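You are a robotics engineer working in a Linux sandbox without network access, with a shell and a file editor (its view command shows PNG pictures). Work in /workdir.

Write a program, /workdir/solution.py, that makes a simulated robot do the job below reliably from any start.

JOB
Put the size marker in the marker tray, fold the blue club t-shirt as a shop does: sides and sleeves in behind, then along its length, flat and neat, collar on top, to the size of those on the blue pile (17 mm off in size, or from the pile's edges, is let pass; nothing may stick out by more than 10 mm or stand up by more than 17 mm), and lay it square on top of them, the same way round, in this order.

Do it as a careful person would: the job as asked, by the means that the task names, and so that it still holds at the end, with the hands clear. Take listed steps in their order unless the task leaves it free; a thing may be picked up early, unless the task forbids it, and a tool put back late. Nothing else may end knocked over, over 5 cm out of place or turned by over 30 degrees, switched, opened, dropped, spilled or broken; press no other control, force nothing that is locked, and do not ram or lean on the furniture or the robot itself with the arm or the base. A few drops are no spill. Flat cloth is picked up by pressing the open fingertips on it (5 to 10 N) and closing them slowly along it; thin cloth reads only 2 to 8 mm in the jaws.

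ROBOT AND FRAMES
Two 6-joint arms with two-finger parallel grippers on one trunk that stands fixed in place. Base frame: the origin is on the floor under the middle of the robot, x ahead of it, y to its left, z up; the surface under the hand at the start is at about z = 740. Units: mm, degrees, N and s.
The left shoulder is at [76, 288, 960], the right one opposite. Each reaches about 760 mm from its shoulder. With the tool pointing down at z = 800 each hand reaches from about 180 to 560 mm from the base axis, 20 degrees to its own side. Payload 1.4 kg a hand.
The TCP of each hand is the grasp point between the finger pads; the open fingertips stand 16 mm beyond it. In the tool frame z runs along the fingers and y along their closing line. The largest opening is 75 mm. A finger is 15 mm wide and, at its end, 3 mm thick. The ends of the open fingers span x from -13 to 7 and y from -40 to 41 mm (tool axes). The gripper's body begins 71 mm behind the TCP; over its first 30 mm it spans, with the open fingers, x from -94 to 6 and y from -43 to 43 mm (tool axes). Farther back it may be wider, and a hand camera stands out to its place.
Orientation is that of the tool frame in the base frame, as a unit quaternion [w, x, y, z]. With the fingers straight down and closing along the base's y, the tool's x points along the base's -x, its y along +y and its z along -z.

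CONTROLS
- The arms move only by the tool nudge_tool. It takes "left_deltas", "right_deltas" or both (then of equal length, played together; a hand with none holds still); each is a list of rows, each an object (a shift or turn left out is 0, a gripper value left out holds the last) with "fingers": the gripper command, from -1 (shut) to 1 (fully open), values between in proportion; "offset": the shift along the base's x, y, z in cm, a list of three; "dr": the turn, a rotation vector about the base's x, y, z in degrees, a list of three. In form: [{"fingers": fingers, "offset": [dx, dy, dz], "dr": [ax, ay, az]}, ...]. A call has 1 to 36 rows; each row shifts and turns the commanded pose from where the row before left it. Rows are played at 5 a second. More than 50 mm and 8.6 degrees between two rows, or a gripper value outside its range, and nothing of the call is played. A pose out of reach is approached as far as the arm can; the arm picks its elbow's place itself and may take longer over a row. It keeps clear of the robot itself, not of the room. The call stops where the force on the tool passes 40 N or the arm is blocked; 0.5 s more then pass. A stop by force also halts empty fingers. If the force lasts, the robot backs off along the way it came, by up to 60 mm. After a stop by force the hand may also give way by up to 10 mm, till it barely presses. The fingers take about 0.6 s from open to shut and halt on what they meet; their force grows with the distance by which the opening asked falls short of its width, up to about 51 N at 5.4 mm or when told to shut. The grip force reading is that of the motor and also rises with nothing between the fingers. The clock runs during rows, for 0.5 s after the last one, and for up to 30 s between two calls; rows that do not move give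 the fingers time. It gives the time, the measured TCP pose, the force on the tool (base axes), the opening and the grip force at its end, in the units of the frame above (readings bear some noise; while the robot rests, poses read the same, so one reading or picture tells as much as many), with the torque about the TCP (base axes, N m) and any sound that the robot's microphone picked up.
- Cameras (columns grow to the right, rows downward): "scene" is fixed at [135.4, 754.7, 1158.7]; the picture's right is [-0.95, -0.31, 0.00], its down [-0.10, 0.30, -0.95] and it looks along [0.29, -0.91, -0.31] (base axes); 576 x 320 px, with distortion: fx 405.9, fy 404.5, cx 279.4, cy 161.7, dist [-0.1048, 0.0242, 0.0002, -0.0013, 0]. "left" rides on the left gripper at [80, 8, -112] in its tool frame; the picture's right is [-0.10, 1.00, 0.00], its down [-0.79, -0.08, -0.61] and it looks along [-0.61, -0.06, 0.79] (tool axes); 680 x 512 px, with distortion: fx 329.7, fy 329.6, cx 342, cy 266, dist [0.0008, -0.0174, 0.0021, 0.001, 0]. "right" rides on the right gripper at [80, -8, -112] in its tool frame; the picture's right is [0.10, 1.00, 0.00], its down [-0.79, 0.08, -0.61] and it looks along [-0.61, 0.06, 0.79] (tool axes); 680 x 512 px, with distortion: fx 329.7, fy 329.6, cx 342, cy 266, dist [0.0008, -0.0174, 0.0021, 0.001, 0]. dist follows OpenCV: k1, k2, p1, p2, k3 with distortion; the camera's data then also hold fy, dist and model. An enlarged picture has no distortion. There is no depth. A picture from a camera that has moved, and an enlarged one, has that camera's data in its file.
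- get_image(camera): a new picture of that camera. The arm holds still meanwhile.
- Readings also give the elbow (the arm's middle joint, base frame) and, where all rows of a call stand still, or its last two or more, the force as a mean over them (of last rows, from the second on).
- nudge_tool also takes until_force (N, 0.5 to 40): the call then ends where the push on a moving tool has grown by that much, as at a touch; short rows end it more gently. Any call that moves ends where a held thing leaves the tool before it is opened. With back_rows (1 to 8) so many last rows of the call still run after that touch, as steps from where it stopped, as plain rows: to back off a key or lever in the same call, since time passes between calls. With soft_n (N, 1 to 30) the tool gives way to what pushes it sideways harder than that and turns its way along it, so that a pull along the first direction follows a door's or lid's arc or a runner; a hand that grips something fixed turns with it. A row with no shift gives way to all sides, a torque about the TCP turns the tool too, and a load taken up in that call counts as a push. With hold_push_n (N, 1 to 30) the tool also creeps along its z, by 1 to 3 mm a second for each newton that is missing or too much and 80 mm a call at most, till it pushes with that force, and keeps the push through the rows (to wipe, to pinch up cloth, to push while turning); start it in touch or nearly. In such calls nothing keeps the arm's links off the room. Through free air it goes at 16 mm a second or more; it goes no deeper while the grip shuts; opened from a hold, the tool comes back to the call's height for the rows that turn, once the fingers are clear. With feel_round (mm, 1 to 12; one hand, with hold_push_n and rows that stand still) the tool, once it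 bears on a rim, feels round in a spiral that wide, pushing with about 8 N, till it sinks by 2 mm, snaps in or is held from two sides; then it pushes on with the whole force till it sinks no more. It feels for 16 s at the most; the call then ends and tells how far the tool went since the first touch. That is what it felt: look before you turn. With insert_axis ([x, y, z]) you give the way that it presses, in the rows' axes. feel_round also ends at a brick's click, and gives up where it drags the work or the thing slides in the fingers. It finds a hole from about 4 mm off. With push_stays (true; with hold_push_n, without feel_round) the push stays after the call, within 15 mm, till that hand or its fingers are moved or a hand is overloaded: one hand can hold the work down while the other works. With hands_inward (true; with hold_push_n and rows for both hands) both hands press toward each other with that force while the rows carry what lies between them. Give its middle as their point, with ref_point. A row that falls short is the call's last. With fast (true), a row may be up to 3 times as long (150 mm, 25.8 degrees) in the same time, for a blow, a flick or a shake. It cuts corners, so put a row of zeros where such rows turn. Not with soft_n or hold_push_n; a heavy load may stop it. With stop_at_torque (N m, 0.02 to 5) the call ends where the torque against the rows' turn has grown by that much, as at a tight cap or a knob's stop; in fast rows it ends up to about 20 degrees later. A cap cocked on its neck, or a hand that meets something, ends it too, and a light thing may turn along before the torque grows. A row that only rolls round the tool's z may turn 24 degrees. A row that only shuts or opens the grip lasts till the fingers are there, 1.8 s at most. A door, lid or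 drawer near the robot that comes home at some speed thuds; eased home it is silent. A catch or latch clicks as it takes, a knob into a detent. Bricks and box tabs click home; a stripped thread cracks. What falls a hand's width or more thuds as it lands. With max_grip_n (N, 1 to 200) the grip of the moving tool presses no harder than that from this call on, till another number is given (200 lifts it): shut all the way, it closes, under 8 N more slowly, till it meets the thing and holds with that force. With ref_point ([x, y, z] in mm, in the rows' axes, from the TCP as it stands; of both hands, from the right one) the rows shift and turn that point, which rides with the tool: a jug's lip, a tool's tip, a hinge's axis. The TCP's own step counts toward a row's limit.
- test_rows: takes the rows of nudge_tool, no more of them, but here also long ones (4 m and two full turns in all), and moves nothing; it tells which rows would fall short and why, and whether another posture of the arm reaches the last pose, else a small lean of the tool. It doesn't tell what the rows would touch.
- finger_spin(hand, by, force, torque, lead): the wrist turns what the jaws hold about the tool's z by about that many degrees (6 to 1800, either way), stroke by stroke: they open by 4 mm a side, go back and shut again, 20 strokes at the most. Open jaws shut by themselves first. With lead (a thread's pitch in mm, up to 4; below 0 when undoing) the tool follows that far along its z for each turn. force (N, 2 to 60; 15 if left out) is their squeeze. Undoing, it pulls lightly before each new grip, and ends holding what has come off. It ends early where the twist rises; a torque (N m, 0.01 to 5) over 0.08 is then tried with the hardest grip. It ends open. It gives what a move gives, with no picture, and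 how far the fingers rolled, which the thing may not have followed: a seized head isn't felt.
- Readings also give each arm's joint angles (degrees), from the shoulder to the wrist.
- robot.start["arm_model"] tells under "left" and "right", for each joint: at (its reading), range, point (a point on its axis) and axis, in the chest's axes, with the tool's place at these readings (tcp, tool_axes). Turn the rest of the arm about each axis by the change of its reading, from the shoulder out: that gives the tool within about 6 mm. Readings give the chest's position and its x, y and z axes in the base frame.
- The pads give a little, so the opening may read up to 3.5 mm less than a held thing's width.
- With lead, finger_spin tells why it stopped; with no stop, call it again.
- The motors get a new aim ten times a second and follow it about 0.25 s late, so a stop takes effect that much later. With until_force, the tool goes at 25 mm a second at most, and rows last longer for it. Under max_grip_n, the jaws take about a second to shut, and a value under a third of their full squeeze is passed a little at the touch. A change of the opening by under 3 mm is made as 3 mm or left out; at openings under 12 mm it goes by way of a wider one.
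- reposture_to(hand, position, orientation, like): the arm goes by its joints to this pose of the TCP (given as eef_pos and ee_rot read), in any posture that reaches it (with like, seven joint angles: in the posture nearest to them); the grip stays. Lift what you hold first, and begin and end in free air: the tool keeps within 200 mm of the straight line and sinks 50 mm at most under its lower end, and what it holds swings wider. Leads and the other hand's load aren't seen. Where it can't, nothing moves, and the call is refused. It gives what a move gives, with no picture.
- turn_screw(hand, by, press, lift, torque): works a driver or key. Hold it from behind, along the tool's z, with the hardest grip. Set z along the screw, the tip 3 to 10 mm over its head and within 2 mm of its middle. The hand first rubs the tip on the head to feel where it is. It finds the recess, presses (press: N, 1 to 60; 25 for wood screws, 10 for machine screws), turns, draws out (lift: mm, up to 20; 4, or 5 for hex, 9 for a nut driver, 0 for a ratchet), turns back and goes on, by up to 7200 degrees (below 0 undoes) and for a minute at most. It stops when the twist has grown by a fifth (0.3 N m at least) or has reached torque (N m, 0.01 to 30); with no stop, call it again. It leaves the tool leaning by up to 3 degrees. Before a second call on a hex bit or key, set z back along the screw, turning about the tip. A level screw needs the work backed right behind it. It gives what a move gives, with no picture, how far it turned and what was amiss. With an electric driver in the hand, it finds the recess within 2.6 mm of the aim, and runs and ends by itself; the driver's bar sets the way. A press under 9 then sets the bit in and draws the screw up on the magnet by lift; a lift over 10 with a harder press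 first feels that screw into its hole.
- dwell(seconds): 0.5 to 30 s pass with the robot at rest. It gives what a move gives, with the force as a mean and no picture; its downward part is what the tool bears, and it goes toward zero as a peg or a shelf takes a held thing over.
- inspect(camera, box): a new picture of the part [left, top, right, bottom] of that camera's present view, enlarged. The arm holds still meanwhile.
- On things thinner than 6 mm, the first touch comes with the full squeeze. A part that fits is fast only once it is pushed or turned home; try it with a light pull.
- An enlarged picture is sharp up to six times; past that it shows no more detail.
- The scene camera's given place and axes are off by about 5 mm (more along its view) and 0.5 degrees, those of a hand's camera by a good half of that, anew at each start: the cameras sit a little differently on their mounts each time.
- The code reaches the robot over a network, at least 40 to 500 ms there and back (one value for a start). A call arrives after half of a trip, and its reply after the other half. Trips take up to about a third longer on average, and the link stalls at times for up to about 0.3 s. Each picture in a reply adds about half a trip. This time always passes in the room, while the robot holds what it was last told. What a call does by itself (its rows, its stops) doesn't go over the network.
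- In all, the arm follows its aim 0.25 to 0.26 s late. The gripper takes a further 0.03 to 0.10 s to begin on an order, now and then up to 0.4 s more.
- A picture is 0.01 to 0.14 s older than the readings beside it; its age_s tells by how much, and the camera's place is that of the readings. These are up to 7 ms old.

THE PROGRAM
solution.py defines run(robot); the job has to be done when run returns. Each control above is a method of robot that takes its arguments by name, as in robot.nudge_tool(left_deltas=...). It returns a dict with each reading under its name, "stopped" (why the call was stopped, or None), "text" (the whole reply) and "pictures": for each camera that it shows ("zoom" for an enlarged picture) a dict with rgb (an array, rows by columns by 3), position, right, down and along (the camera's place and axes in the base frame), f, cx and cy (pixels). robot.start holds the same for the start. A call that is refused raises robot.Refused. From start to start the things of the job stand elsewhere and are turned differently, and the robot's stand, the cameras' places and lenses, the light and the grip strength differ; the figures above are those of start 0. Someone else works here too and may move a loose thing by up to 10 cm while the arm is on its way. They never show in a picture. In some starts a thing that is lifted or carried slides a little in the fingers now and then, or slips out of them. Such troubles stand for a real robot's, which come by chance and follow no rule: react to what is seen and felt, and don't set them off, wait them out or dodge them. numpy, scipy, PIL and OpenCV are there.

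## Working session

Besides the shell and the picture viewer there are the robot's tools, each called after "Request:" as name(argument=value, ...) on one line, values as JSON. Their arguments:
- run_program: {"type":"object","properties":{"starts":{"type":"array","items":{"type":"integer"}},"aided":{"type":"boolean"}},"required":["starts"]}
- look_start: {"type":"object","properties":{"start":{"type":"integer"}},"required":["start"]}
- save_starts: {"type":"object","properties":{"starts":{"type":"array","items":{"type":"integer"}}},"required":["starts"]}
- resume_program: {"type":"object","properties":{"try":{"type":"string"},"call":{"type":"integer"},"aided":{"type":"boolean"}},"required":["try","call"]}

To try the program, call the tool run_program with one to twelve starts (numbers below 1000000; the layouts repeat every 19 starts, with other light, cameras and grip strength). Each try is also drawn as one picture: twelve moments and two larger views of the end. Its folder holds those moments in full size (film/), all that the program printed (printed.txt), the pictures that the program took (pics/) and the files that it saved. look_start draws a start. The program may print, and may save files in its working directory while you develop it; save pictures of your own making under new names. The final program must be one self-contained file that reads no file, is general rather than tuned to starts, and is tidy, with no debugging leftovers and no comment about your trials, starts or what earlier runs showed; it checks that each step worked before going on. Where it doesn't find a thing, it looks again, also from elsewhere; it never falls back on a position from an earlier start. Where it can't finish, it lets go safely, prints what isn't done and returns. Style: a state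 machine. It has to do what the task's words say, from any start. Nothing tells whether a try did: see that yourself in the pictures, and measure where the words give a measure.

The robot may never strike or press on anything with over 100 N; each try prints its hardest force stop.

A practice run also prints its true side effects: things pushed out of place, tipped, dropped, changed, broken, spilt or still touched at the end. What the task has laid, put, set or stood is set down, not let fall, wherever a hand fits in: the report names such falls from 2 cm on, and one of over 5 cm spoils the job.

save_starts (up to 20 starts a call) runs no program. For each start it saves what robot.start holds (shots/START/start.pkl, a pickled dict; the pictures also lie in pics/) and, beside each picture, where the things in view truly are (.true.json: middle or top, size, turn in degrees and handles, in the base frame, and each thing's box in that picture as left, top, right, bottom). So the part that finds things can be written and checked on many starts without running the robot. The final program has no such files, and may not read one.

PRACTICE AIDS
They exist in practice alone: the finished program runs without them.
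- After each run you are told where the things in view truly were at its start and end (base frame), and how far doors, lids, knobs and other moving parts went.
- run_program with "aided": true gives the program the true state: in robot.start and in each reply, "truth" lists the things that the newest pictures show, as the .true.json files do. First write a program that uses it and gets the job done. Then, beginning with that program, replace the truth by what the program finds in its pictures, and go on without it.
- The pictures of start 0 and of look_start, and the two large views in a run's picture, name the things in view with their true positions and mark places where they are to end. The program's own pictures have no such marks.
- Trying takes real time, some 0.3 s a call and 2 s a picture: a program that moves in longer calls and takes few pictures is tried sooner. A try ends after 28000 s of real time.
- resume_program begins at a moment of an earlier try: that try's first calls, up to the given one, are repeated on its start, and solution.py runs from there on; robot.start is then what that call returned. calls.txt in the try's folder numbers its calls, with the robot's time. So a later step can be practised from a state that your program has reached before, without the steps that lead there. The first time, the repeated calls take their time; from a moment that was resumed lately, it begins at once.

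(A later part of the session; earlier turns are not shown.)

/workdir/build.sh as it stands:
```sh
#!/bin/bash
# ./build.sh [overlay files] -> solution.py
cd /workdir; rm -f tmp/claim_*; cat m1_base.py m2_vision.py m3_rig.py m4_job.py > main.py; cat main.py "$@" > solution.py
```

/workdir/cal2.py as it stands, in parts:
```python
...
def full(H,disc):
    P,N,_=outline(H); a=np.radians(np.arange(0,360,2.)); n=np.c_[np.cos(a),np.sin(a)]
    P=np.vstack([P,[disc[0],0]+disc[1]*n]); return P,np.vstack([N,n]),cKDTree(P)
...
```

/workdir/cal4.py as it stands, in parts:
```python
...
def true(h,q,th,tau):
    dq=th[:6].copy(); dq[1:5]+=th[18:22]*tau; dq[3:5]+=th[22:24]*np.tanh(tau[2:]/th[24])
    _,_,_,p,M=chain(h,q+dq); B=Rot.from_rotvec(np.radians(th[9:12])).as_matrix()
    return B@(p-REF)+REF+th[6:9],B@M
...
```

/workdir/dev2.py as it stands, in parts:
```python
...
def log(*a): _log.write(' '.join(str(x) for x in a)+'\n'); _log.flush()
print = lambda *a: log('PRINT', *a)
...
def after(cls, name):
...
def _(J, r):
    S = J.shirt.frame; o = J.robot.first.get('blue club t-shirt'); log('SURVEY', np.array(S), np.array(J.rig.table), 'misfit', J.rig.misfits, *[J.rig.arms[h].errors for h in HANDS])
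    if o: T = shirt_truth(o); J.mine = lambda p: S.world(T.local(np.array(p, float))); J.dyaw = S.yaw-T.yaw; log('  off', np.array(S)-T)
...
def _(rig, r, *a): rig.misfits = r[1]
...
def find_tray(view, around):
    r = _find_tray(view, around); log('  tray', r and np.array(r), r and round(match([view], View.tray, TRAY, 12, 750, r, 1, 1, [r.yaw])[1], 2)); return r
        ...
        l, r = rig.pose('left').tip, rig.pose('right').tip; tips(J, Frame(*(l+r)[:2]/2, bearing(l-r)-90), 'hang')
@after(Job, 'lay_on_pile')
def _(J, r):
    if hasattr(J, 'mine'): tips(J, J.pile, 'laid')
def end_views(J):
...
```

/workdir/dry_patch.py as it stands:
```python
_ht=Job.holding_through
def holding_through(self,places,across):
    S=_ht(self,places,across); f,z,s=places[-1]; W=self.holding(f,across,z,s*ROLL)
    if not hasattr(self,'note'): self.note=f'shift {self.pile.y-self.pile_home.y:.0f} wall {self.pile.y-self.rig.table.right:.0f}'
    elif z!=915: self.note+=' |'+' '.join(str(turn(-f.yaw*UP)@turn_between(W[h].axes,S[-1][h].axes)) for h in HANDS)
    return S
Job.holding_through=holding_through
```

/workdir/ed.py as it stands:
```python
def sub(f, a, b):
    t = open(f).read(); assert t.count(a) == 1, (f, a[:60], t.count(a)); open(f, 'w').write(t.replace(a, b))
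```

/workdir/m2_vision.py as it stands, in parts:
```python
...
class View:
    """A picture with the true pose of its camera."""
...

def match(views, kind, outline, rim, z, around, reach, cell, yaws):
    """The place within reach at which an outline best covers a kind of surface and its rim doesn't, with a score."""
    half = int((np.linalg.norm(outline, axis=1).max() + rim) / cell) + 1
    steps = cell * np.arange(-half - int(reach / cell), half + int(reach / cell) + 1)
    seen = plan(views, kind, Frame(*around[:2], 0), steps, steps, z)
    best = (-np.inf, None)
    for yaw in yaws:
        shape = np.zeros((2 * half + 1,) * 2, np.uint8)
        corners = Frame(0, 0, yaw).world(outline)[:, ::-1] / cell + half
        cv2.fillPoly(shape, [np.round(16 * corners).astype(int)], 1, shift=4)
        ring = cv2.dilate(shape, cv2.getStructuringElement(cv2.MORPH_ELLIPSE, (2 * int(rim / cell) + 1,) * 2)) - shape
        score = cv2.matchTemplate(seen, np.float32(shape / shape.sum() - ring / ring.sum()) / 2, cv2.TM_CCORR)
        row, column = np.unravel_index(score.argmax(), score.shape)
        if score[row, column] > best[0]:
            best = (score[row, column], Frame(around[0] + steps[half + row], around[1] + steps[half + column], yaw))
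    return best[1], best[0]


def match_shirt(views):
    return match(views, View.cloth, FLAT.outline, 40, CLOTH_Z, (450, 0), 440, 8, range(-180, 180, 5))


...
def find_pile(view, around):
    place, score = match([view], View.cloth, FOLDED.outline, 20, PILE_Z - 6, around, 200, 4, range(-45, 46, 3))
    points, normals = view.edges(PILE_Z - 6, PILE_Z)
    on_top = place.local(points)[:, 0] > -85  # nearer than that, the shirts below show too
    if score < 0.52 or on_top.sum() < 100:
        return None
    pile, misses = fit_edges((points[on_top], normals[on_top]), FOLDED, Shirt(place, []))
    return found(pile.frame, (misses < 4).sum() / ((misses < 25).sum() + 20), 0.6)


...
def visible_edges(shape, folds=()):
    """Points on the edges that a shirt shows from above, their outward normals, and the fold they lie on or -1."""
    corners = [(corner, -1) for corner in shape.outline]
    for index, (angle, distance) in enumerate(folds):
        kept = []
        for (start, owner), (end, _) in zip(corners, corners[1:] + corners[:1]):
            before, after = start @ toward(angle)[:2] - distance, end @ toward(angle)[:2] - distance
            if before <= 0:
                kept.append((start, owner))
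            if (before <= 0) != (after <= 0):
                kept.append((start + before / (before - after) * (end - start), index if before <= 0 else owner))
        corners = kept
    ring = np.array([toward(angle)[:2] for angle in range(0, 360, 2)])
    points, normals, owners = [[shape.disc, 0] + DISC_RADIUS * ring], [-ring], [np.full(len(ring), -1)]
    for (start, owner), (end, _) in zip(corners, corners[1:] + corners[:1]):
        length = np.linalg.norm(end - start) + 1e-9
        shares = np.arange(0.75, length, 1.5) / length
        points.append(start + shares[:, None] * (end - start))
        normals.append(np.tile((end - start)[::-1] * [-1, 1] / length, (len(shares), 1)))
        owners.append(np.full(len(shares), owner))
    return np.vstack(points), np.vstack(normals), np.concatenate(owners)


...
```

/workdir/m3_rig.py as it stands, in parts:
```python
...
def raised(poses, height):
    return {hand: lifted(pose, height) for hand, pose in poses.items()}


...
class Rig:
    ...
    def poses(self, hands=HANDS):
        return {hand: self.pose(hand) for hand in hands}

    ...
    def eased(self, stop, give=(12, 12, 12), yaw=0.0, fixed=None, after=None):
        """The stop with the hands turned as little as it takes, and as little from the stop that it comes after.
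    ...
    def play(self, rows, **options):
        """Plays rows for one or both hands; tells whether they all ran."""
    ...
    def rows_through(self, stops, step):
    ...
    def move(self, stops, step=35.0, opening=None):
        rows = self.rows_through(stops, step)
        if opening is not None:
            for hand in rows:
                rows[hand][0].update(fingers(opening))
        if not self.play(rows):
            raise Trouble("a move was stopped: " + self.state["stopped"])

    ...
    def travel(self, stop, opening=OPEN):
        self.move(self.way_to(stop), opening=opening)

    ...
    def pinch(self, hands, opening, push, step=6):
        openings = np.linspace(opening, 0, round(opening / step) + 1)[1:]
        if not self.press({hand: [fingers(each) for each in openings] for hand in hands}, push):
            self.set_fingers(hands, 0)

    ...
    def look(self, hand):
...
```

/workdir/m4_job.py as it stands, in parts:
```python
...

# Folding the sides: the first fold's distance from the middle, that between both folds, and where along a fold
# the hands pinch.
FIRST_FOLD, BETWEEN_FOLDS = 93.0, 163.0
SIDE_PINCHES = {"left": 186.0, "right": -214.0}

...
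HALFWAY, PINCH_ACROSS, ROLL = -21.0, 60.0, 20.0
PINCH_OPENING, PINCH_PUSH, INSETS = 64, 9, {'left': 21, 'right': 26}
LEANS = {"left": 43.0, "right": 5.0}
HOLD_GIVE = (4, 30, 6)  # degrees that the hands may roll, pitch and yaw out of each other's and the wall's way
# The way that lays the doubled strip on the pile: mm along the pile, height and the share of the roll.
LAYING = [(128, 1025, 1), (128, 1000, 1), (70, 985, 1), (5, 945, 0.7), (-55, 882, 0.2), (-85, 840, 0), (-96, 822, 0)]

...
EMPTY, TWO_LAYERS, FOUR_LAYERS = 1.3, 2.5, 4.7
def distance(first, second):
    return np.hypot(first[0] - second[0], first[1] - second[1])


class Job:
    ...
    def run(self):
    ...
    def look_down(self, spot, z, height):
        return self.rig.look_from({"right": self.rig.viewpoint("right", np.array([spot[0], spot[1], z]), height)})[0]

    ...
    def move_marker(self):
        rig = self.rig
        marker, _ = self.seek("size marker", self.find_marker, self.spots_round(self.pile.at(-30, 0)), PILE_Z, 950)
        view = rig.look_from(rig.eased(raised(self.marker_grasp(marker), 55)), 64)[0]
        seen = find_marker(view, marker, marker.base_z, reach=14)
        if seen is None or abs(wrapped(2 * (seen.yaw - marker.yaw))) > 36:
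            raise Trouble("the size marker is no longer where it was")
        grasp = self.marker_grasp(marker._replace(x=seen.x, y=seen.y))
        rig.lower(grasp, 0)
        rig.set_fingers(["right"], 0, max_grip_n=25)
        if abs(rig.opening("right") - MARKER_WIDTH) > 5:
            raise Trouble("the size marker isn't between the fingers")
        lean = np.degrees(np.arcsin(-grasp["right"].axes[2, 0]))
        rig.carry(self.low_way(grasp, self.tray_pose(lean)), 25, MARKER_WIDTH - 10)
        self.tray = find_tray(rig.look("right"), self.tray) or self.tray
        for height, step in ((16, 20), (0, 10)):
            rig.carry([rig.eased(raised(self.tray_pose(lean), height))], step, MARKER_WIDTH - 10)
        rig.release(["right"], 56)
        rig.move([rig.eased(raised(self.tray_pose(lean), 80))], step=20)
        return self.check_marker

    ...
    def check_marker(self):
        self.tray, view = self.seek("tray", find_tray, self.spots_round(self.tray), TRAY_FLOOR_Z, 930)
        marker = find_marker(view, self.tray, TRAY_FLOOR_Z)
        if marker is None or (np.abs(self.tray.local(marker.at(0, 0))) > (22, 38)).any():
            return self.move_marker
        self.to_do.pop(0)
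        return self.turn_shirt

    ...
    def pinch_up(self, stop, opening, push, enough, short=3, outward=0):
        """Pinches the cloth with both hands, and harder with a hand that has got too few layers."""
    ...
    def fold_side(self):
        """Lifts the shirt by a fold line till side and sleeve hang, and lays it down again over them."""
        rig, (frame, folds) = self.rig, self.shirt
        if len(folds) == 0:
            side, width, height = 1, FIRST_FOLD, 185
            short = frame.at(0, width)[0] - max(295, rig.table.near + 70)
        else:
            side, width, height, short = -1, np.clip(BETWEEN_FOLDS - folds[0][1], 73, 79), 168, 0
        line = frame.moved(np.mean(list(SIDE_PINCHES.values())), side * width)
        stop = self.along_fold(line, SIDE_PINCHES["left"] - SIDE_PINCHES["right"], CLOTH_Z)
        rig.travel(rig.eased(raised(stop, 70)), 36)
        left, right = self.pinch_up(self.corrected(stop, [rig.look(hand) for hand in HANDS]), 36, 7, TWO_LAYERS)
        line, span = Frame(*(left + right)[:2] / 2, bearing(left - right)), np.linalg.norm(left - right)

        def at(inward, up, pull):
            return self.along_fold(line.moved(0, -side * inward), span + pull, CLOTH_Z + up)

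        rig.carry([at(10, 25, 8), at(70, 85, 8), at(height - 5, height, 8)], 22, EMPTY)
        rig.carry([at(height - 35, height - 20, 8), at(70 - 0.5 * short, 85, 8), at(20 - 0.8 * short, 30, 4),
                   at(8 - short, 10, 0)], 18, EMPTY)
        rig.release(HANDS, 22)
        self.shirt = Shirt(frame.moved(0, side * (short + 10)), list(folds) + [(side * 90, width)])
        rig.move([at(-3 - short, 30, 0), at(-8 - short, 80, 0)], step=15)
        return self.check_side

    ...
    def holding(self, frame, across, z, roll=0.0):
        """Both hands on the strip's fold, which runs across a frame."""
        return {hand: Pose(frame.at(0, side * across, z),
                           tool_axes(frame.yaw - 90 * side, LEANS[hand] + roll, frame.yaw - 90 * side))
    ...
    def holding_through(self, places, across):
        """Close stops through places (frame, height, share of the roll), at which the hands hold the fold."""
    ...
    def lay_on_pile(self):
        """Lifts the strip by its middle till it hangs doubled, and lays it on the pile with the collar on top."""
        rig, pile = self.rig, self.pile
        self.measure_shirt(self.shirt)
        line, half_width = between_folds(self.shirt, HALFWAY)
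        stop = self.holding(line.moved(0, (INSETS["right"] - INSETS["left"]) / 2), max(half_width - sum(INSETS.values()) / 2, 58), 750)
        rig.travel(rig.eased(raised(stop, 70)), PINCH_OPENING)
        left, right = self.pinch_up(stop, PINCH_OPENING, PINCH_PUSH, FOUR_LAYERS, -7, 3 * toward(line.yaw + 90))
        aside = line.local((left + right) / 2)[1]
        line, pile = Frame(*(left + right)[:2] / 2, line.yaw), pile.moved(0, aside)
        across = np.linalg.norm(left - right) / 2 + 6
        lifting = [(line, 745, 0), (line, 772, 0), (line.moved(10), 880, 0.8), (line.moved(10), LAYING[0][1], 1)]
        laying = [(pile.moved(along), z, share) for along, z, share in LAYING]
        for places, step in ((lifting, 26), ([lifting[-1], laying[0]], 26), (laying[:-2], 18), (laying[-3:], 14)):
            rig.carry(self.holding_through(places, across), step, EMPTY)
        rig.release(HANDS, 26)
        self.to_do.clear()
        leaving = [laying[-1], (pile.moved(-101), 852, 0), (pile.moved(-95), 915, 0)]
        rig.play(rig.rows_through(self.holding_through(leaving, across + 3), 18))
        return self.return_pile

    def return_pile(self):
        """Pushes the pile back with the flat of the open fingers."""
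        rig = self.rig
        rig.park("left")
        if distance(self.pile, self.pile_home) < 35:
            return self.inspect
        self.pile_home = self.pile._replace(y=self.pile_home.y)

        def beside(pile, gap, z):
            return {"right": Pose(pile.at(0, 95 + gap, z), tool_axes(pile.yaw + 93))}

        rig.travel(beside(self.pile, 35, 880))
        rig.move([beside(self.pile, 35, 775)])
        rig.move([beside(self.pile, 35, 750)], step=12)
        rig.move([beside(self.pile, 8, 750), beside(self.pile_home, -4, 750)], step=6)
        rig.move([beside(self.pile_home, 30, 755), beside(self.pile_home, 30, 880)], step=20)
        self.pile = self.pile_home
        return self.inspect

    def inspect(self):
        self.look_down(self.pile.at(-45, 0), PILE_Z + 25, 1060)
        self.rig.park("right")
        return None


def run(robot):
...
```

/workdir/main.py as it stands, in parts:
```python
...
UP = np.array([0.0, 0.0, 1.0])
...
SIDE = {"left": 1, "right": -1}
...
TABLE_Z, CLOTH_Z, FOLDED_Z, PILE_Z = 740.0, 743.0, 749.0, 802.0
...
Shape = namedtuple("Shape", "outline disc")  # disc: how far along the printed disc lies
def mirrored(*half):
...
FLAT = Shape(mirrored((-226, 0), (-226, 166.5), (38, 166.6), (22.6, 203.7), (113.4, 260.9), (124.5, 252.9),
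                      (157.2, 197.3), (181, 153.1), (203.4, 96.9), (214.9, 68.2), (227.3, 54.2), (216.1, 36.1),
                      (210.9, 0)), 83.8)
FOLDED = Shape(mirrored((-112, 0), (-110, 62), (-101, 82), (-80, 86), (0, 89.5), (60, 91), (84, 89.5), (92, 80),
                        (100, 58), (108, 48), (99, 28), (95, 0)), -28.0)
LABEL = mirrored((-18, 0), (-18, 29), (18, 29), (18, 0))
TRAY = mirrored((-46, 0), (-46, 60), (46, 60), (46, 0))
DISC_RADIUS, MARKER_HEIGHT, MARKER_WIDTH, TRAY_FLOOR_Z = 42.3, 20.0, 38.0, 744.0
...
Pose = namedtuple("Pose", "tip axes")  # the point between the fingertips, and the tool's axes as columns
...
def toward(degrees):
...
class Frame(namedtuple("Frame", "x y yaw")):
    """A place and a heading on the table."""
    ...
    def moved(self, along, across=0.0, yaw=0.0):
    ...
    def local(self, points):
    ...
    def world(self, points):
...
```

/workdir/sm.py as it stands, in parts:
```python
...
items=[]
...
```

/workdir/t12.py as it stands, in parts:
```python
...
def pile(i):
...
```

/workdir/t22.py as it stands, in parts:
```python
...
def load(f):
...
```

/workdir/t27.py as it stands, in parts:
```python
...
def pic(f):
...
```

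View /workdir/tmp/a.png

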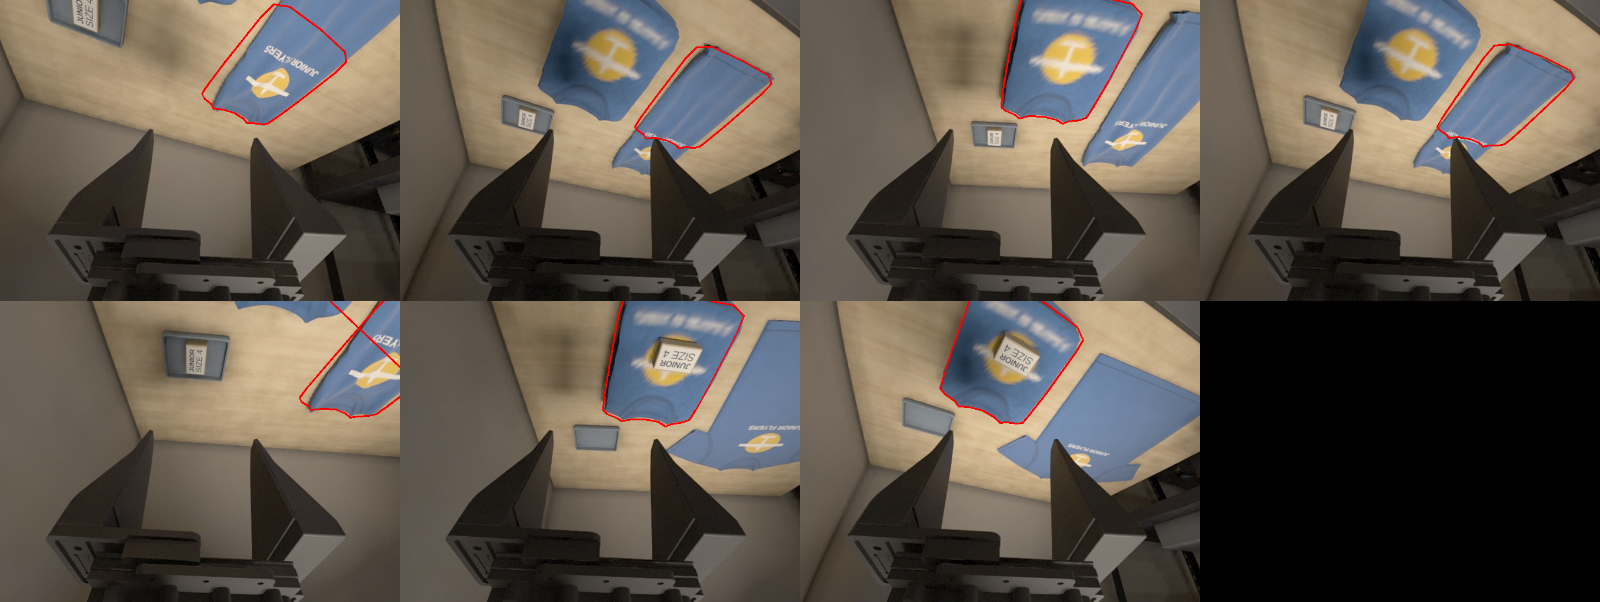

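```bash
cd /workdir && grep -n -A3 'lay_on_pile\|return_pile' runs/035_start103/log.txt | cut -c1-260 | tail -50; grep -n 'SEEK pile\|SURVEY' runs/035_start103/log.txt | cut -c1-150
```

```text
104:132 [lay_on_pile/measure_shirt/look_from] t=273.0 rt=4  | l [277, 67, 1019] F[0, -1, 0] w75.0 | r [326, -212, 1020] F[-1, 0, 0] w75.0
105-FOUND 5 [479.9 -90.9   3. ] [ 89.3  96.2 -90.5  80.7] off [ 9.9 -5.1 -3. ]
106-TIPS m2 own [-223, 40, -224, -15, 126, 58, 101, -52] neck [199, -2] top 765.0
107:136 [lay_on_pile/travel] t=279.4 rt=4  | l [455, -17, 822] F[1, 0, 2] w63.9 | r [465, -148, 823] F[-1, -1, 2] w63.9
108:137 [lay_on_pile/pinch_up/lower] t=280.5 rt=1  | l [453, -16, 773] F[-1, 1, 1] w63.9 | r [458, -147, 774] F[-1, -1, 0] w63.9
109:138 [lay_on_pile/pinch_up/lower] t=282.0 rt=7  | l [457, -21, 747] F[0, 0, 4] w63.9 | r [461, -147, 745] F[-2, 0, 6] w63.9
110-  lowered [ 1.8 -4.2 -2.9] [-0.4 -0.2 -5.3]
111:139 [lay_on_pile/pinch/press] t=301.9 rt=186  | l [464, -32, 745] F[-1, 2, 10] w5.3 | r [465, -149, 743] F[0, -1, 10] w6.2
112-PINCH ([-20, 75], [-13, 59], 5.3) ([-22, -54], [-18, -57], 6.2)
113:140 [lay_on_pile/carry] t=306.2 rt=45  | l [468, -15, 1007] F[0, -1, -1] w5.3 | r [476, -150, 1017] F[-2, 1, -2] w6.2
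114-TIPS hang own [-24, 39, 3, -27, 4, 23, -20, 4] neck [25, -20] top 1043.0 mid 927.0 corners [43, -98, 32, 106, -57, 71, -36, -76]
115:142 [lay_on_pile/carry] t=310.8 rt=42  | l [437, -329, 1021] F[-3, 6, -1] w5.1 | r [438, -453, 1026] F[-2, 3, -3] w6.0
116-     ! right hand out of reach, approached as far as the arm can: row 16 (row 16: joint 4, 6 at its end (1 is at the shoulder); short by 9.0 mm and 0.0 degrees)
117-TIPS hang own [-6, 42, 8, -23, 6, 29, -9, 9] neck [30, -6] top 1052.0 mid 939.0 corners [51, 113, -22, 88, -31, -73, 42, -94]
118:144 [lay_on_pile/carry] t=315.8 rt=49  | l [265, -328, 894] F[-1, 4, 0] w5.1 | r [260, -449, 883] F[-1, 0, 1] w5.3
119:145 [lay_on_pile/carry] t=318.4 rt=36  | l [228, -323, 823] F[-1, 6, 0] w5.1 | r [213, -451, 821] F[1, -1, 0] w5.1
120:146 [lay_on_pile/release/set_fingers] t=320.1 rt=21  | l [228, -323, 824] F[1, -2, 0] w26.0 | r [213, -452, 821] F[0, 0, 1] w26.0
121:147 [lay_on_pile] t=322.3 rt=15  | l [216, -319, 913] F[-2, 7, -2] w26.0 | r [216, -458, 913] F[0, 0, -2] w26.0
122-TIPS laid own [77, 38, 57, -48, 45, 20, 66, 5] neck [99, -21] top 841.0 mid 814.0 corners [81, 98, -109, 79, -126, -90, 78, -120]
123:149 [return_pile/park/travel] t=326.7 rt=4  | l [186, 148, 926] F[1, 0, 0] w75.0
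124:150 [return_pile/travel] t=330.0 rt=3  | r [317, -252, 880] F[-2, -1, -1] w75.0
125:151 [return_pile] t=331.5 rt=2  | r [316, -255, 777] F[0, 0, 2] w75.0
126:152 [return_pile] t=332.9 rt=2  | r [323, -252, 750] F[0, 0, 1] w75.0
127:153 [return_pile] t=340.9 rt=74  | r [318, -462, 748] F[-3, 3, 1] w75.0
128:154 [return_pile] t=343.3 rt=9  | r [324, -436, 879] F[-1, 0, -2] w75.0
129-155 [inspect/look_down/look_from] t=349.2 rt=4  | r [229, -505, 1021] F[0, 1, -2] w75.0
130-158 [inspect/park/travel] t=354.1 rt=3  | r [184, -304, 930] F[0, -1, 1] w75.0
131-159 [look_from] t=358.2 rt=4  | l [325, -282, 874] F[2, 33, 8] w74.8
16:SURVEY [ 426.9 -117.7    7.8] [ 164.9  870.9 -703.7  244.3] misfit [0.8 1.  1.2 0.1 1.  0.9 1.2 1.  0.8 0.7 0.6 0.7] [ 0.1  0.6 -0.   2.  -1.6  0. 
21:SEEK pile [ 313.6 -557.     1.5] [-2.   5.8  2. ] wall 147
91:SEEK pile [ 318.1 -555.7    1.6] [-0.5  7.1  2.1] wall 144
102:SEEK pile [ 313.8 -383.7   -2.4] [0.5 1.1 1.1] wall 316
```

```bash
cd /workdir && python3 sm.py 035 | cut -c1-230; python3 - <<'E'
import json
d=json.load(open('shots/0/pics/000_scene.true.json'))
for o in (d if isinstance(d,list) else d.get('things',d)):
    if 'shirt' in o['name']: print({k:v for k,v in o.items() if k!='box'})
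E
```

```text
97 LAY=A side 2.8 3.2 3.2 3.2 strip 89/97/-93/84 t[39 -13 55 -52]  765.0 mid 76>[-12 62] w6.4 -57>[-22 -57] w6.8 x0 
      own [53 60 71 -39 44 19 31 -12] neck [96 -23] top 841.0 mid 815.0 corners [81 97 -119 79 -110 -96 83 -110]  home [9 14]
100 LAY=A side 4.8 3.0 3.0 3.0 strip 92/96/-89/76 t[23 -14 56 -45]  762.0 mid 75>[-17 61] w8.0 -51>[-19 -51] w8.0 x0 
      own [39 36 32 -46 42 42 36 -15] neck [104 -24] top 850.0 mid 818.0 corners [99 -102 81 103 -115 75 -116 -87]  home [19 -8]
103 LAY=A side 3.0 3.0 3.2 3.2 strip 89/96/-90/81 t[40 -15 58 -52]  765.0 mid 75>[-13 59] w5.3 -54>[-18 -57] w6.2 x0 
      own [77 39 59 -48 45 21 67 7] neck [101 -19] top 841.0 mid 814.0 corners [73 107 -110 77 -123 -93 93 -106]  home [-5 -3]
      ##  ! right hand out of reach approached as far as the arm can: row 16 (row 16: joint 4 6 at its end (1 is at the shoulder); short by 9.0 mm and 0.
      ##  ! left hand out of reach approached as far as the arm can: row 17 (row 17: the arm would meet the other arm; short by 12.0 mm and 3.0 degrees)
      ##  ! left hand out of reach approached as far as the arm can: row 1 (row 1: the arm would meet the other arm; short by 5.0 mm and 0.0 degrees)
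105 LAY=A side 2.8 3.1 3.7 2.8 strip 90/87/-90/90 t[25 -38 56 -71]  761.0 mid 66>[-15 53] w7.1 -64>[-17 -64] w6.5 x0 
      own [67 47 49 -37 46 24 30 -26] neck [101 -16] top 840.0 mid 817.0 corners [88 93 -113 79 -120 -96 88 -105]  home [1 8]
109 LAY=A side 2.8 3.2 2.6 2.6 strip 88/90/-93/81 t[31 1 46 -66]  766.0 mid 70>[-9 56] w7.6 -54>[-21 -55] w6.4 x1 
      own [70 20 53 -34 50 42 30 4] neck [97 -3] top 840.0 mid 816.0 corners [87 86 -113 80 -124 -80 87 -102]  home [-11 0]
121 LAY=A side 3.2 2.9 2.9 2.6 strip 89/97/-91/88 t[33 -12 60 -50]  765.0 x0
      ## PRINT make_room: the pile isn't in sight
      ## PRINT make_room: the pile isn't in sight
      ## PRINT make_room: the pile isn't in sight
      ## PRINT make_room: the pile isn't in sight
      ## PRINT make_room: the pile isn't in sight
104 LAY=B side 3.0 3.0 3.1 3.1 strip 90/97/-89/75 t[31 -10 62 -41]  763.0 mid 76>[-12 61] w6.1 -49>[-16 -49] w7.0 x0 
      own [66 63 69 -34 35 47 71 37] neck [94 -24] top 839.0 mid 815.0 corners [91 -104 62 117 -118 72 -121 -87]  home [-1 -1]
108 LAY=B side 3.2 5.5 2.8 5.8 strip 88/94/-91/88 t[50 -14 46 -51]  766.0 mid 73>[-13 61] w6.1 -61>[-22 -60] w6.4 x0 
      own [78 71 67 -17 41 26 65 7] neck [95 -9] top 841.0 mid 816.0 corners [94 -98 67 116 -109 77 -112 -100]  home [5 3]
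111 LAY=B side 3.0 5.6 3.0 3.0 strip 87/97/-92/75 t[54 -3 10 23]  766.0 mid 77>[-12 61] w5.9 -49>[-20 -49] w6.6 x0 
      own [68 12 62 -13 23 -1 9 4] neck [87 -21] top 841.0 mid 817.0 corners [90 -100 75 96 -119 73 -118 -95]  home [2 3]
114 LAY=B side 4.9 4.9 4.8 5.2 strip 91/95/-92/84 t[24 -29 55 -53]  765.0 mid 74>[-15 63] w7.9 -58>[-20 -57] w6.9 x0 
      own [73 41 68 -41 38 32 43 -33] neck [90 -15] top 835.0 mid 815.0 corners [83 -102 80 95 -120 81 -122 -90]  home [-6 34]
115 LAY=B side 3.1 5.5 2.7 3.4 strip 93/88/-87/86 t[11 -36 56 -55]  762.0 mid 66>[-17 52] w8.2 -61>[-16 -61] w7.2 x0 
      own [60 19 50 -33 44 36 49 -36] neck [99 -17] top 835.0 mid 815.0 corners [88 -106 85 101 -122 79 -128 -90]  home [-1 -4]
120 LAY=B side 3.2 3.2 2.9 3.1 strip 91/87/-89/88 t[20 -39 51 -65]  761.0 mid 65>[-13 53] w6.1 -63>[-15 -66] w7.2 x0 
      own [71 56 68 -55 41 17 72 12] neck [99 -10] top 841.0 mid 815.0 corners [79 107 -120 75 -116 -85 95 -98]  home [-1 -1]
{'name': 'blue club t-shirt', 'centre': [505.0, 131.0, 742.0], 'corners': [[621.0, -121.0, 743.0], [619.0, 384.0, 743.0], [273.0, 297.0, 742.0], [274.0, -36.0, 742.0]], 'top_z': 748.0, 'own_corners': [[273.0, 297.0, 742.0], [274.0, -36.0, 742.0], [621.0, -121.0, 743.0], [619.0, 384.0, 743.0]], 'lies_open': 1.0, 'neck': [708.0, 132.0, 742.0]}
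{'name': 'folded club t-shirt', 'centre': [330.0, -278.0, 792.0], 'size': [189.0, 229.0, 21.0], 'yaw': -88.0, 'tilt': 0, 'foot_top_z': [782.0, 802.0]}
{'name': 'folded club t-shirt', 'centre': [337.0, -271.0, 771.0], 'size': [189.0, 229.0, 21.0], 'yaw': -87.0, 'tilt': 0, 'foot_top_z': [758.0, 783.0]}
{'name': 'folded club t-shirt', 'centre': [331.0, -279.0, 750.0], 'size': [189.0, 229.0, 21.0], 'yaw': -90.0, 'tilt': 0, 'foot_top_z': [738.0, 762.0]}
```

```bash
cd /workdir && cat > tmp/edit.py <<'E'
from ed import sub
# vision: the printed disc tells the pile from plain cloth
sub('m2_vision.py','''def match(views, kind, outline, rim, z, around, reach, cell, yaws):
    """The place within reach at which an outline best covers a kind of surface and its rim doesn't, with a score."""
    half = int((np.linalg.norm(outline, axis=1).max() + rim) / cell) + 1''','''def match(views, kind, shape, rim, z, around, reach, cell, yaws):
    """The place within reach at which a shape best covers a kind of surface and its rim doesn't, with a score."""
    half = int((np.linalg.norm(shape.outline, axis=1).max() + rim) / cell) + 1''')
sub('m2_vision.py','''        shape = np.zeros((2 * half + 1,) * 2, np.uint8)
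        corners = Frame(0, 0, yaw).world(outline)[:, ::-1] / cell + half
        cv2.fillPoly(shape, [np.round(16 * corners).astype(int)], 1, shift=4)
        ring = cv2.dilate(shape, cv2.getStructuringElement(cv2.MORPH_ELLIPSE, (2 * int(rim / cell) + 1,) * 2)) - shape
        score = cv2.matchTemplate(seen, np.float32(shape / shape.sum() - ring / ring.sum()) / 2, cv2.TM_CCORR)''','''        def filled(outline):
            corners = np.round(16 * (Frame(0, 0, yaw).world(outline)[:, ::-1] / cell + half)).astype(int)
            return cv2.fillPoly(np.zeros((2 * half + 1,) * 2, np.uint8), [corners], 1, shift=4)

        inside = filled(shape.outline)
        around_it = cv2.dilate(inside, cv2.getStructuringElement(cv2.MORPH_ELLIPSE, (2 * int(rim / cell) + 1,) * 2))
        if shape.disc is not None:
            inside -= filled([shape.disc, 0] + DISC_RADIUS * CIRCLE)
        ring = around_it - inside
        score = cv2.matchTemplate(seen, np.float32(inside / inside.sum() - ring / ring.sum()) / 2, cv2.TM_CCORR)''')
sub('m2_vision.py','View.cloth, FLAT.outline, 40','View.cloth, FLAT, 40')
sub('m2_vision.py','View.cloth, FOLDED.outline, 20','View.cloth, FOLDED, 20')
sub('m2_vision.py','''    ring = np.array([toward(angle)[:2] for angle in range(0, 360, 2)])
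    points, normals, owners = [[shape.disc, 0] + DISC_RADIUS * ring], [-ring], [np.full(len(ring), -1)]''','''    points, normals, owners = [[shape.disc, 0] + DISC_RADIUS * CIRCLE], [-CIRCLE], [np.full(len(CIRCLE), -1)]''')
sub('m1_base.py','''LABEL = mirrored((-18, 0), (-18, 29), (18, 29), (18, 0))
TRAY = mirrored((-46, 0), (-46, 60), (46, 60), (46, 0))''','''LABEL = Shape(mirrored((-18, 0), (-18, 29), (18, 29), (18, 0)), None)
TRAY = Shape(mirrored((-46, 0), (-46, 60), (46, 60), (46, 0)), None)
CIRCLE = np.array([(np.cos(angle), np.sin(angle)) for angle in np.radians(np.arange(0, 360, 2))])''')
E
cp m2_vision.py tmp/m2_old.py; cp m4_job.py tmp/m4_old.py; cp main.py tmp/main_old.py; python3 tmp/edit.py && ./build.sh dev2.py && cat > t31.py <<'E'
exec(open('t27.py').read().split("if __name__")[0])
from multiprocessing import Pool
def one(run):
    m=re.findall(r'SEEK pile \[([^\]]*)\]',open(run+'/log.txt').read())
    Ms=[np.array(x.split(),float) for x in m]; out=[]
    F=sorted(glob.glob(run+'/pics/*_right.png'))
    v0=[View(pic(f)) for f in sorted(glob.glob(run+'/pics/00[123]_*.png'))]; s0=match_shirt(v0)
    for f in F[7:]:
        d=json.load(open(f[:-4]+'.json'))
        if d['position'][2]<1090 or 'zoom' in f: continue
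        v=View(pic(f)); place, score = match([v], View.cloth, FOLDED, 20, PILE_Z - 6, Ms[0], 200, 4, range(-45, 46, 3))
        p=find_pile(v,Ms[0]); e=min(np.hypot(place[0]-M[0],place[1]-M[1]) for M in Ms)
        out.append(f"{f[-13:-10]}:{score:.2f}{'*' if p else ''}{'' if e<35 else 'X'}")
    return f"{run[5:]} {s0[1]:.2f} "+' '.join(out[:16])
with Pool(4) as P:
    for l in P.map(one,sorted(glob.glob('runs/03[45]_start*'))): print(l)
E
python3 t31.py
```

```text
034_start100 0.73 092:0.12X 106:0.18 136:0.25 153:0.22 177:0.76* 184:0.19X 208:0.35X
034_start102 0.78 058:0.65* 062:0.69* 098:0.37 111:0.42 127:0.58* 144:0.57* 155:0.46
034_start103 0.87 058:0.65* 062:0.67* 094:0.13X 107:0.10X 124:0.10X 140:0.10X 151:0.09X 201:0.09X 206:0.08X 212:0.08X 217:0.08X
034_start108 0.79 059:0.67* 063:0.70* 111:0.26X 125:0.18X 142:0.33X 158:0.29X 169:0.18
034_start109 0.74 058:0.56
034_start110 0.81 059:0.66* 092:0.14X 105:0.17 122:0.34 138:0.29 149:0.19
034_start111 0.77 059:0.61*
034_start112 0.67 058:0.64* 094:0.26X 107:0.28X 124:0.43X 140:0.39X 152:0.69* 156:0.25 175:0.48
034_start113 0.75 094:0.27X 107:0.29X 123:0.42X 140:0.41X 152:0.73* 156:0.29X 176:0.40X
034_start96 0.73 095:0.25X 109:0.33X 125:0.43X 142:0.42X 154:0.36
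034_start97 0.84 090:0.29 104:0.18 121:0.32 137:0.31 149:0.71* 162:0.73* 174:0.72* 178:0.24 197:0.45X
034_start99 0.76 059:0.60* 063:0.66* 099:0.24 112:0.29 128:0.48 156:0.48 168:0.70* 172:0.44 191:0.58
035_start100 0.73 092:0.12X 106:0.18 123:0.31 140:0.28 152:0.73* 165:0.69* 170:0.22X 194:0.40X
035_start103 0.87 058:0.65* 062:0.67* 094:0.13X 107:0.10X 124:0.10X 140:0.10X 150:0.71* 162:0.70* 166:0.22 191:0.43
035_start104 0.83 059:0.72* 063:0.70* 099:0.25 113:0.30 129:0.45 146:0.40 158:0.75* 162:0.33 180:0.47X
035_start105 0.81 059:0.71* 091:0.27X 104:0.30X 121:0.46X 138:0.45X 150:0.73* 155:0.28X 173:0.39X
035_start108 0.79 059:0.67* 063:0.70* 099:0.26X 113:0.18X 130:0.32X 147:0.29X 159:0.72* 172:0.70* 177:0.18 195:0.45
035_start109 0.74 058:0.56 090:0.12X 103:0.16 120:0.32 142:0.30 154:0.61 165:0.59 169:0.37 194:0.56*X
035_start111 0.77 059:0.61* 095:0.26X 108:0.30 125:0.47X 142:0.43X 154:0.68* 158:0.36X 178:0.57X
035_start114 0.79 059:0.68* 092:0.13X 106:0.29 123:0.42 140:0.41 152:0.72* 164:0.75* 168:0.33 186:0.43
035_start115 0.76 095:0.25X 109:0.30X 126:0.43X 142:0.42X 154:0.72* 159:0.33 178:0.45X
035_start120 0.73 093:0.09X 106:0.17 123:0.31 139:0.28 151:0.70* 162:0.72* 165:0.76* 179:0.73* 182:0.75 186:0.25 211:0.43
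035_start121 0.74 058:0.71* 062:0.71* 098:0.36 111:0.41 129:0.58* 145:0.57* 157:0.75* 160:0.74* 163:0.75* 166:0.40X 170:0.64* 173:0.48X 178:0.74* 182:0.74* 185:0.74* 188:0.40X
035_start97 0.84 090:0.29 104:0.18 121:0.33 137:0.30 149:0.72* 163:0.70* 167:0.21 187:0.48X
```

```bash
cd /workdir && cat > tmp/edit.py <<'E'
from ed import sub
f='m4_job.py'
sub(f,'''# Folding the sides: the first fold's distance from the middle, that between both folds, and where along a fold
# the hands pinch.
FIRST_FOLD, BETWEEN_FOLDS = 93.0, 163.0
''','''# Folding the sides: the first fold's distance from the middle, that between both folds, the degrees by which they
# close in toward the collar, where the sleeves spread them again, and where along a fold the hands pinch.
FIRST_FOLD, BETWEEN_FOLDS, TAPER = 89.5, 160.0, 1.1
''')
sub(f,'''PINCH_OPENING, PINCH_PUSH, INSETS = 64, 9, {'left': 21, 'right': 26}
''','''INSETS, NEAREST = {"left": 21.0, "right": 26.0}, 58.0
''')
sub(f,"LAYING = [(128, 1025, 1), (128, 1000, 1), (70, 985, 1), (5, 945, 0.7), (-55, 882, 0.2), (-85, 840, 0), (-96, 822, 0)]",
"LAYING = [(138, 1025, 1), (138, 975, 1), (72, 970, 1), (8, 937, 0.7), (-51, 880, 0.2), (-80, 840, 0), (-91, 822, 0)]")
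sub(f,"np.clip(BETWEEN_FOLDS - folds[0][1], 73, 79), 168, 0","np.clip(BETWEEN_FOLDS - folds[0][1], 70, 76), 168, 0")
sub(f,"line = frame.moved(np.mean(list(SIDE_PINCHES.values())), side * width)","line = frame.moved(np.mean(list(SIDE_PINCHES.values())), side * width, -side * TAPER)")
sub(f,"[(side * 90, width)])","[(side * (90 - TAPER), width)])")
sub(f,'''        self.tray = find_tray(rig.look("right"), self.tray) or self.tray
''','''        seen = find_tray(rig.look("right"), self.tray)
        if seen and distance(seen, self.tray) > 15:
            self.tray = seen
''')
sub(f,"> (22, 38)).any():","> (10, 32)).any():")
sub(f,'''        stop = self.holding(line.moved(0, (INSETS["right"] - INSETS["left"]) / 2), max(half_width - sum(INSETS.values()) / 2, 58), 750)
        rig.travel(rig.eased(raised(stop, 70)), PINCH_OPENING)
        left, right = self.pinch_up(stop, PINCH_OPENING, PINCH_PUSH, FOUR_LAYERS, -7, 3 * toward(line.yaw + 90))
        aside = line.local((left + right) / 2)[1]
''','''        stop = self.holding(line.moved(0, (INSETS["right"] - INSETS["left"]) / 2),
                            max(half_width - sum(INSETS.values()) / 2, NEAREST), 750)
        rig.travel(rig.eased(raised(stop, 70)), 64)
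        left, right = self.pinch_up(stop, 64, 9, FOUR_LAYERS, -7, 3 * toward(line.yaw + 90))
        aside = line.local((left + right) / 2)[1] + 2
''')
sub(f,'''        self.to_do.clear()
        leaving = [laying[-1], (pile.moved(-101), 852, 0), (pile.moved(-95), 915, 0)]
        rig.play(rig.rows_through(self.holding_through(leaving, across + 3), 18))
        return self.return_pile
''','''        return self.withdraw

    def withdraw(self):
        """Lifts the opened fingers off the fold."""
        rig = self.rig
        if min(pose.tip[2] for pose in rig.poses().values()) > 875:
            return self.return_pile
        stop = {hand: Pose(pose.tip + 3 * SIDE[hand] * toward(self.pile.yaw + 90), pose.axes)
                for hand, pose in rig.poses().items()}
        stops = [{hand: Pose(pose.tip + ahead * toward(self.pile.yaw) + up * UP, pose.axes) for hand, pose in stop.items()}
                 for ahead, up in ((-5, 30), (0, 60), (5, 93))]
        rig.move([rig.eased(stop, HOLD_GIVE, self.pile.yaw) for stop in stops], step=18)
        return self.withdraw
''')
sub(f,"if distance(self.pile, self.pile_home) < 35:","if distance(self.pile, self.pile_home) < 30:")
sub(f,'''        self.look_down(self.pile.at(-45, 0), PILE_Z + 25, 1060)
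''','''        self.look_down(self.pile.at(-45, 0), PILE_Z + 25, 1060)
        self.to_do.clear()
''')
sub('dev2.py',"@after(Job, 'lay_on_pile')\ndef _(J, r):\n    if hasattr(J, 'mine'):","@after(Job, 'withdraw')\ndef _(J, r):\n    if hasattr(J, 'mine') and r == J.return_pile:")
E
python3 tmp/edit.py; cat > v4.py <<'E'
_B = dict(INSETS={'left': 30.0, 'right': 33.0}, LEANS={'left': 48.0, 'right': 12.0}, NEAREST=50.0)
VARIANTS = [dict(IN='a', ROLL=20), dict(IN='b', ROLL=20, **_B), dict(IN='a', ROLL=32), dict(IN='b', ROLL=32, **_B)]
E
./build.sh dev2.py v4.py; cat dry.py | head -60
```

```text
# kinematic dry run of main.py on the 19 layouts with the finders replaced by truth: typos and clearances per state
import sys, os, pickle, json, time, numpy as np
exec(open('/workdir/main.py').read())
np.set_printoptions(precision=0, suppress=True, linewidth=200)
TRAYS=[(555,-275),(555,-275),(505,-275),(555,-325),(605,-375),(505,-275),(505,-275),(555,-325),(555,-525),(555,-325),(555,-325),(555,-325),(555,-325),(505,-325),(605,-375),(555,-325),(555,-275),(555,-325),(555,-325)]
def shirt_truth(sh):
    c=np.array(sh['own_corners'])[:,:2]; v=(c[0]-c[1])+(c[3]-c[2]); return Frame(*c.mean(0),bearing(v)-90).moved(226-173.5)
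class Fake:
    class Refused(Exception): pass
    def __init__(s, i):
        s.start = pickle.load(open(f'/workdir/shots/{i}/start.pkl', 'rb')); s.st = {k: v for k, v in s.start.items() if k != 'pictures'}; s.st['text'] = ''; s.st['stopped'] = None
        T = [o for c in ['scene', 'left', 'right'] for o in json.load(open(f'/workdir/shots/{i}/pics/000_{c}.true.json'))['things']]
        fr = lambda n: (lambda o: Frame(*o['centre'][:2], o['yaw']+90))(max([o for o in T if o['name']==n], key=lambda o: o['centre'][2]))
        s.pile, s.marker, s.tray = fr('folded club t-shirt'), fr('size marker'), Frame(*TRAYS[i], 0); s.shirt = shirt_truth([o for o in T if o['name']=='blue club t-shirt'][0])
        x, y = TRAYS[i]; s.table = Table(x-380, x+320, y-175, y+775); s.worst = {}; s.rows = 0; s.calls = 0; s.probe = Rig(s); s.probe.table = s.table; s.probe.state = s.st
    def nudge_tool(s, **kw):
        hs = [h for h in HANDS if h+'_deltas' in kw]; n = len(kw[hs[0]+'_deltas']); assert 1 <= n <= 36 and all(len(kw[h+'_deltas']) == n for h in hs); s.rows += n; s.calls += 1
        for k in range(n):
            for h in hs:
                r = kw[h+'_deltas'][k]; assert np.linalg.norm(r.get('offset', [0])) <= 5 and np.linalg.norm(r.get('dr', [0])) <= 8.6
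                s.st[h+'_eef_pos'] = np.add(s.st[h+'_eef_pos'], 10*np.array(r.get('offset', [0, 0, 0])))
                w, x, y, z = s.st[h+'_ee_rot']; q = (Rotation.from_rotvec(np.radians(r.get('dr', [0, 0, 0])))*Rotation.from_quat([x, y, z, w])).as_quat(); s.st[h+'_ee_rot'] = [q[3], *q[:3]]
                if 'fingers' in r: s.st[h+'_gripper_width'] = max(38 if s.tag == 'move_marker' else 6, (r['fingers']+1)*37.5)
            P = s.probe.poses(); B = {h: s.probe.arms[h].balls(P[h]) for h in HANDS}; A = np.vstack([b[7:] for b in B.values()]); x, y, z, r = A.T
            m = np.array([s.probe.arms[h].joints(s.probe.reading(h))[1] for h in HANDS]+[gap_between(*B.values()), gap_to_corner(np.c_[x, abs(y), z]-STAND, r), (y-r).min()-s.table.right, gap_to_corner(np.c_[s.table.near+150-x, s.table.left-y], r)])
            s.worst[s.tag] = np.minimum(s.worst.get(s.tag, 999), m)
        return dict(s.st)
    def dwell(s, **kw): return dict(s.st)
    def get_image(s, camera): return {'pictures': {camera: s.start['pictures'][camera]}}
def tagged(name):
    f = getattr(Job, name)
    def g(self): self.robot.tag = name; r = f(self); F.pile = self.pile or F.pile; return r
    g.__name__ = name; setattr(Job, name, g)
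for n in os.environ.get('STATES', 'survey find_pile_and_tray move_marker check_marker turn_shirt fold_side check_side turn_strip make_room lay_on_pile return_pile inspect').split():
    if hasattr(Job, n): tagged(n)
match_shirt = lambda v: (F.shirt, 1); sight = lambda v, f: 1; Rig.calibrate = lambda s, x, f: (f, [1]); find_table = lambda v, m: F.table
find_pile = lambda v, a: F.pile; find_tray = lambda v, a: F.tray
find_marker = lambda v, a, z, reach=0: (F.tray if F.tag == 'check_marker' else F.marker)
fit_edges = lambda e, shape, sh, *a, **k: (Shirt(sh.frame, np.array(sh.folds, float).reshape(-1, 2)), np.zeros(500))
if os.path.exists('/workdir/dry_patch.py'): exec(open('/workdir/dry_patch.py').read())
for i in (map(int, sys.argv[1].split(',')) if len(sys.argv) > 1 else range(19)):
    F = Fake(i); t = time.time(); p0 = F.pile; J = Job(F); J.run()
    print('==', i, 'calls', F.calls, 'rows', F.rows, 'cpu', round(time.time()-t), 'room', J.visits[J.make_room], getattr(J, 'note', ''), *[f'{k}{v}' for k, v in F.worst.items() if (v < [1, 1, 6, 10, 5, 0]).any()], flush=True)
```

```bash
cd /workdir && sed -i 's/lay_on_pile return_pile inspect/lay_on_pile withdraw return_pile inspect/' dry.py; ls dry_patch.py 2>/dev/null; (python3 dry.py 8,0 & python3 dry.py 14,5 & wait); echo "INSETS={'left': 30.0, 'right': 33.0}; LEANS={'left': 48.0, 'right': 12.0}; NEAREST=50.0; ROLL=32" > dry_patch.py; (python3 dry.py 8,0 & python3 dry.py 14,5 & python3 dry.py 2,4 & wait); rm dry_patch.py
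```

```text
dry_patch.py
Done.
== 14 calls 90 rows 953 cpu 9 room 2 shift 100 wall 257 |[ -1. -43.   3.] [  0. -19.   1.] |[-4. -1. -0.] [ 4. -0.  0.] |[-1. -0. -0.] [ 1. -0.  0.]
Done.
== 8 calls 90 rows 961 cpu 10 room 2 shift 200 wall 341 |[ -1. -32.   4.] [  0. -18.   2.] |[-5. -7. -0.] [ 4. 14. -3.] |[-1. -1. -0.] [ 1. 13. -2.] lay_on_pile[  5.  -1.  27.  37. 130.  26.] return_pile[ 19.  -1.  48.  74. 127.  77.]
Done.
== 5 calls 90 rows 918 cpu 8 room 2 shift 50 wall 203 |[0. 0. 0.] [ -7. -12.  -0.] |[-4. -0.  0.] [2. 4. 0.] |[-1. 10. -2.] [1. 0. 0.] inspect[ 15.  -0. 335.  81.  68. 154.]
Done.
== 0 calls 90 rows 921 cpu 7 room 2 shift 40 wall 212 |[0. 0. 1.] [ -3. -13.  -0.] |[-4. -0.  0.] [4. 1. 0.] |[-1.  0.  0.] [ 1.  0. -0.]
Done.
== 2 calls 90 rows 908 cpu 9 room 2  inspect[ 15.  -0. 298.  81.  53. 154.]
Done.
== 14 calls 90 rows 946 cpu 13 room 2 
Done.
== 8 calls 89 rows 959 cpu 17 room 2  lay_on_pile[  2. -20.  33.  19.  69.  12.] withdraw[ 16.  -2.  31.  31.  97. 216.] return_pile[16. -2. 37. 74. 98. 77.]
Done.
== 4 calls 79 rows 869 cpu 10 room 1 
Done.
== 5 calls 90 rows 925 cpu 10 room 2  inspect[ 15.  -0. 335.  81.  68. 154.]
Done.
== 0 calls 90 rows 924 cpu 7 room 2 
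```

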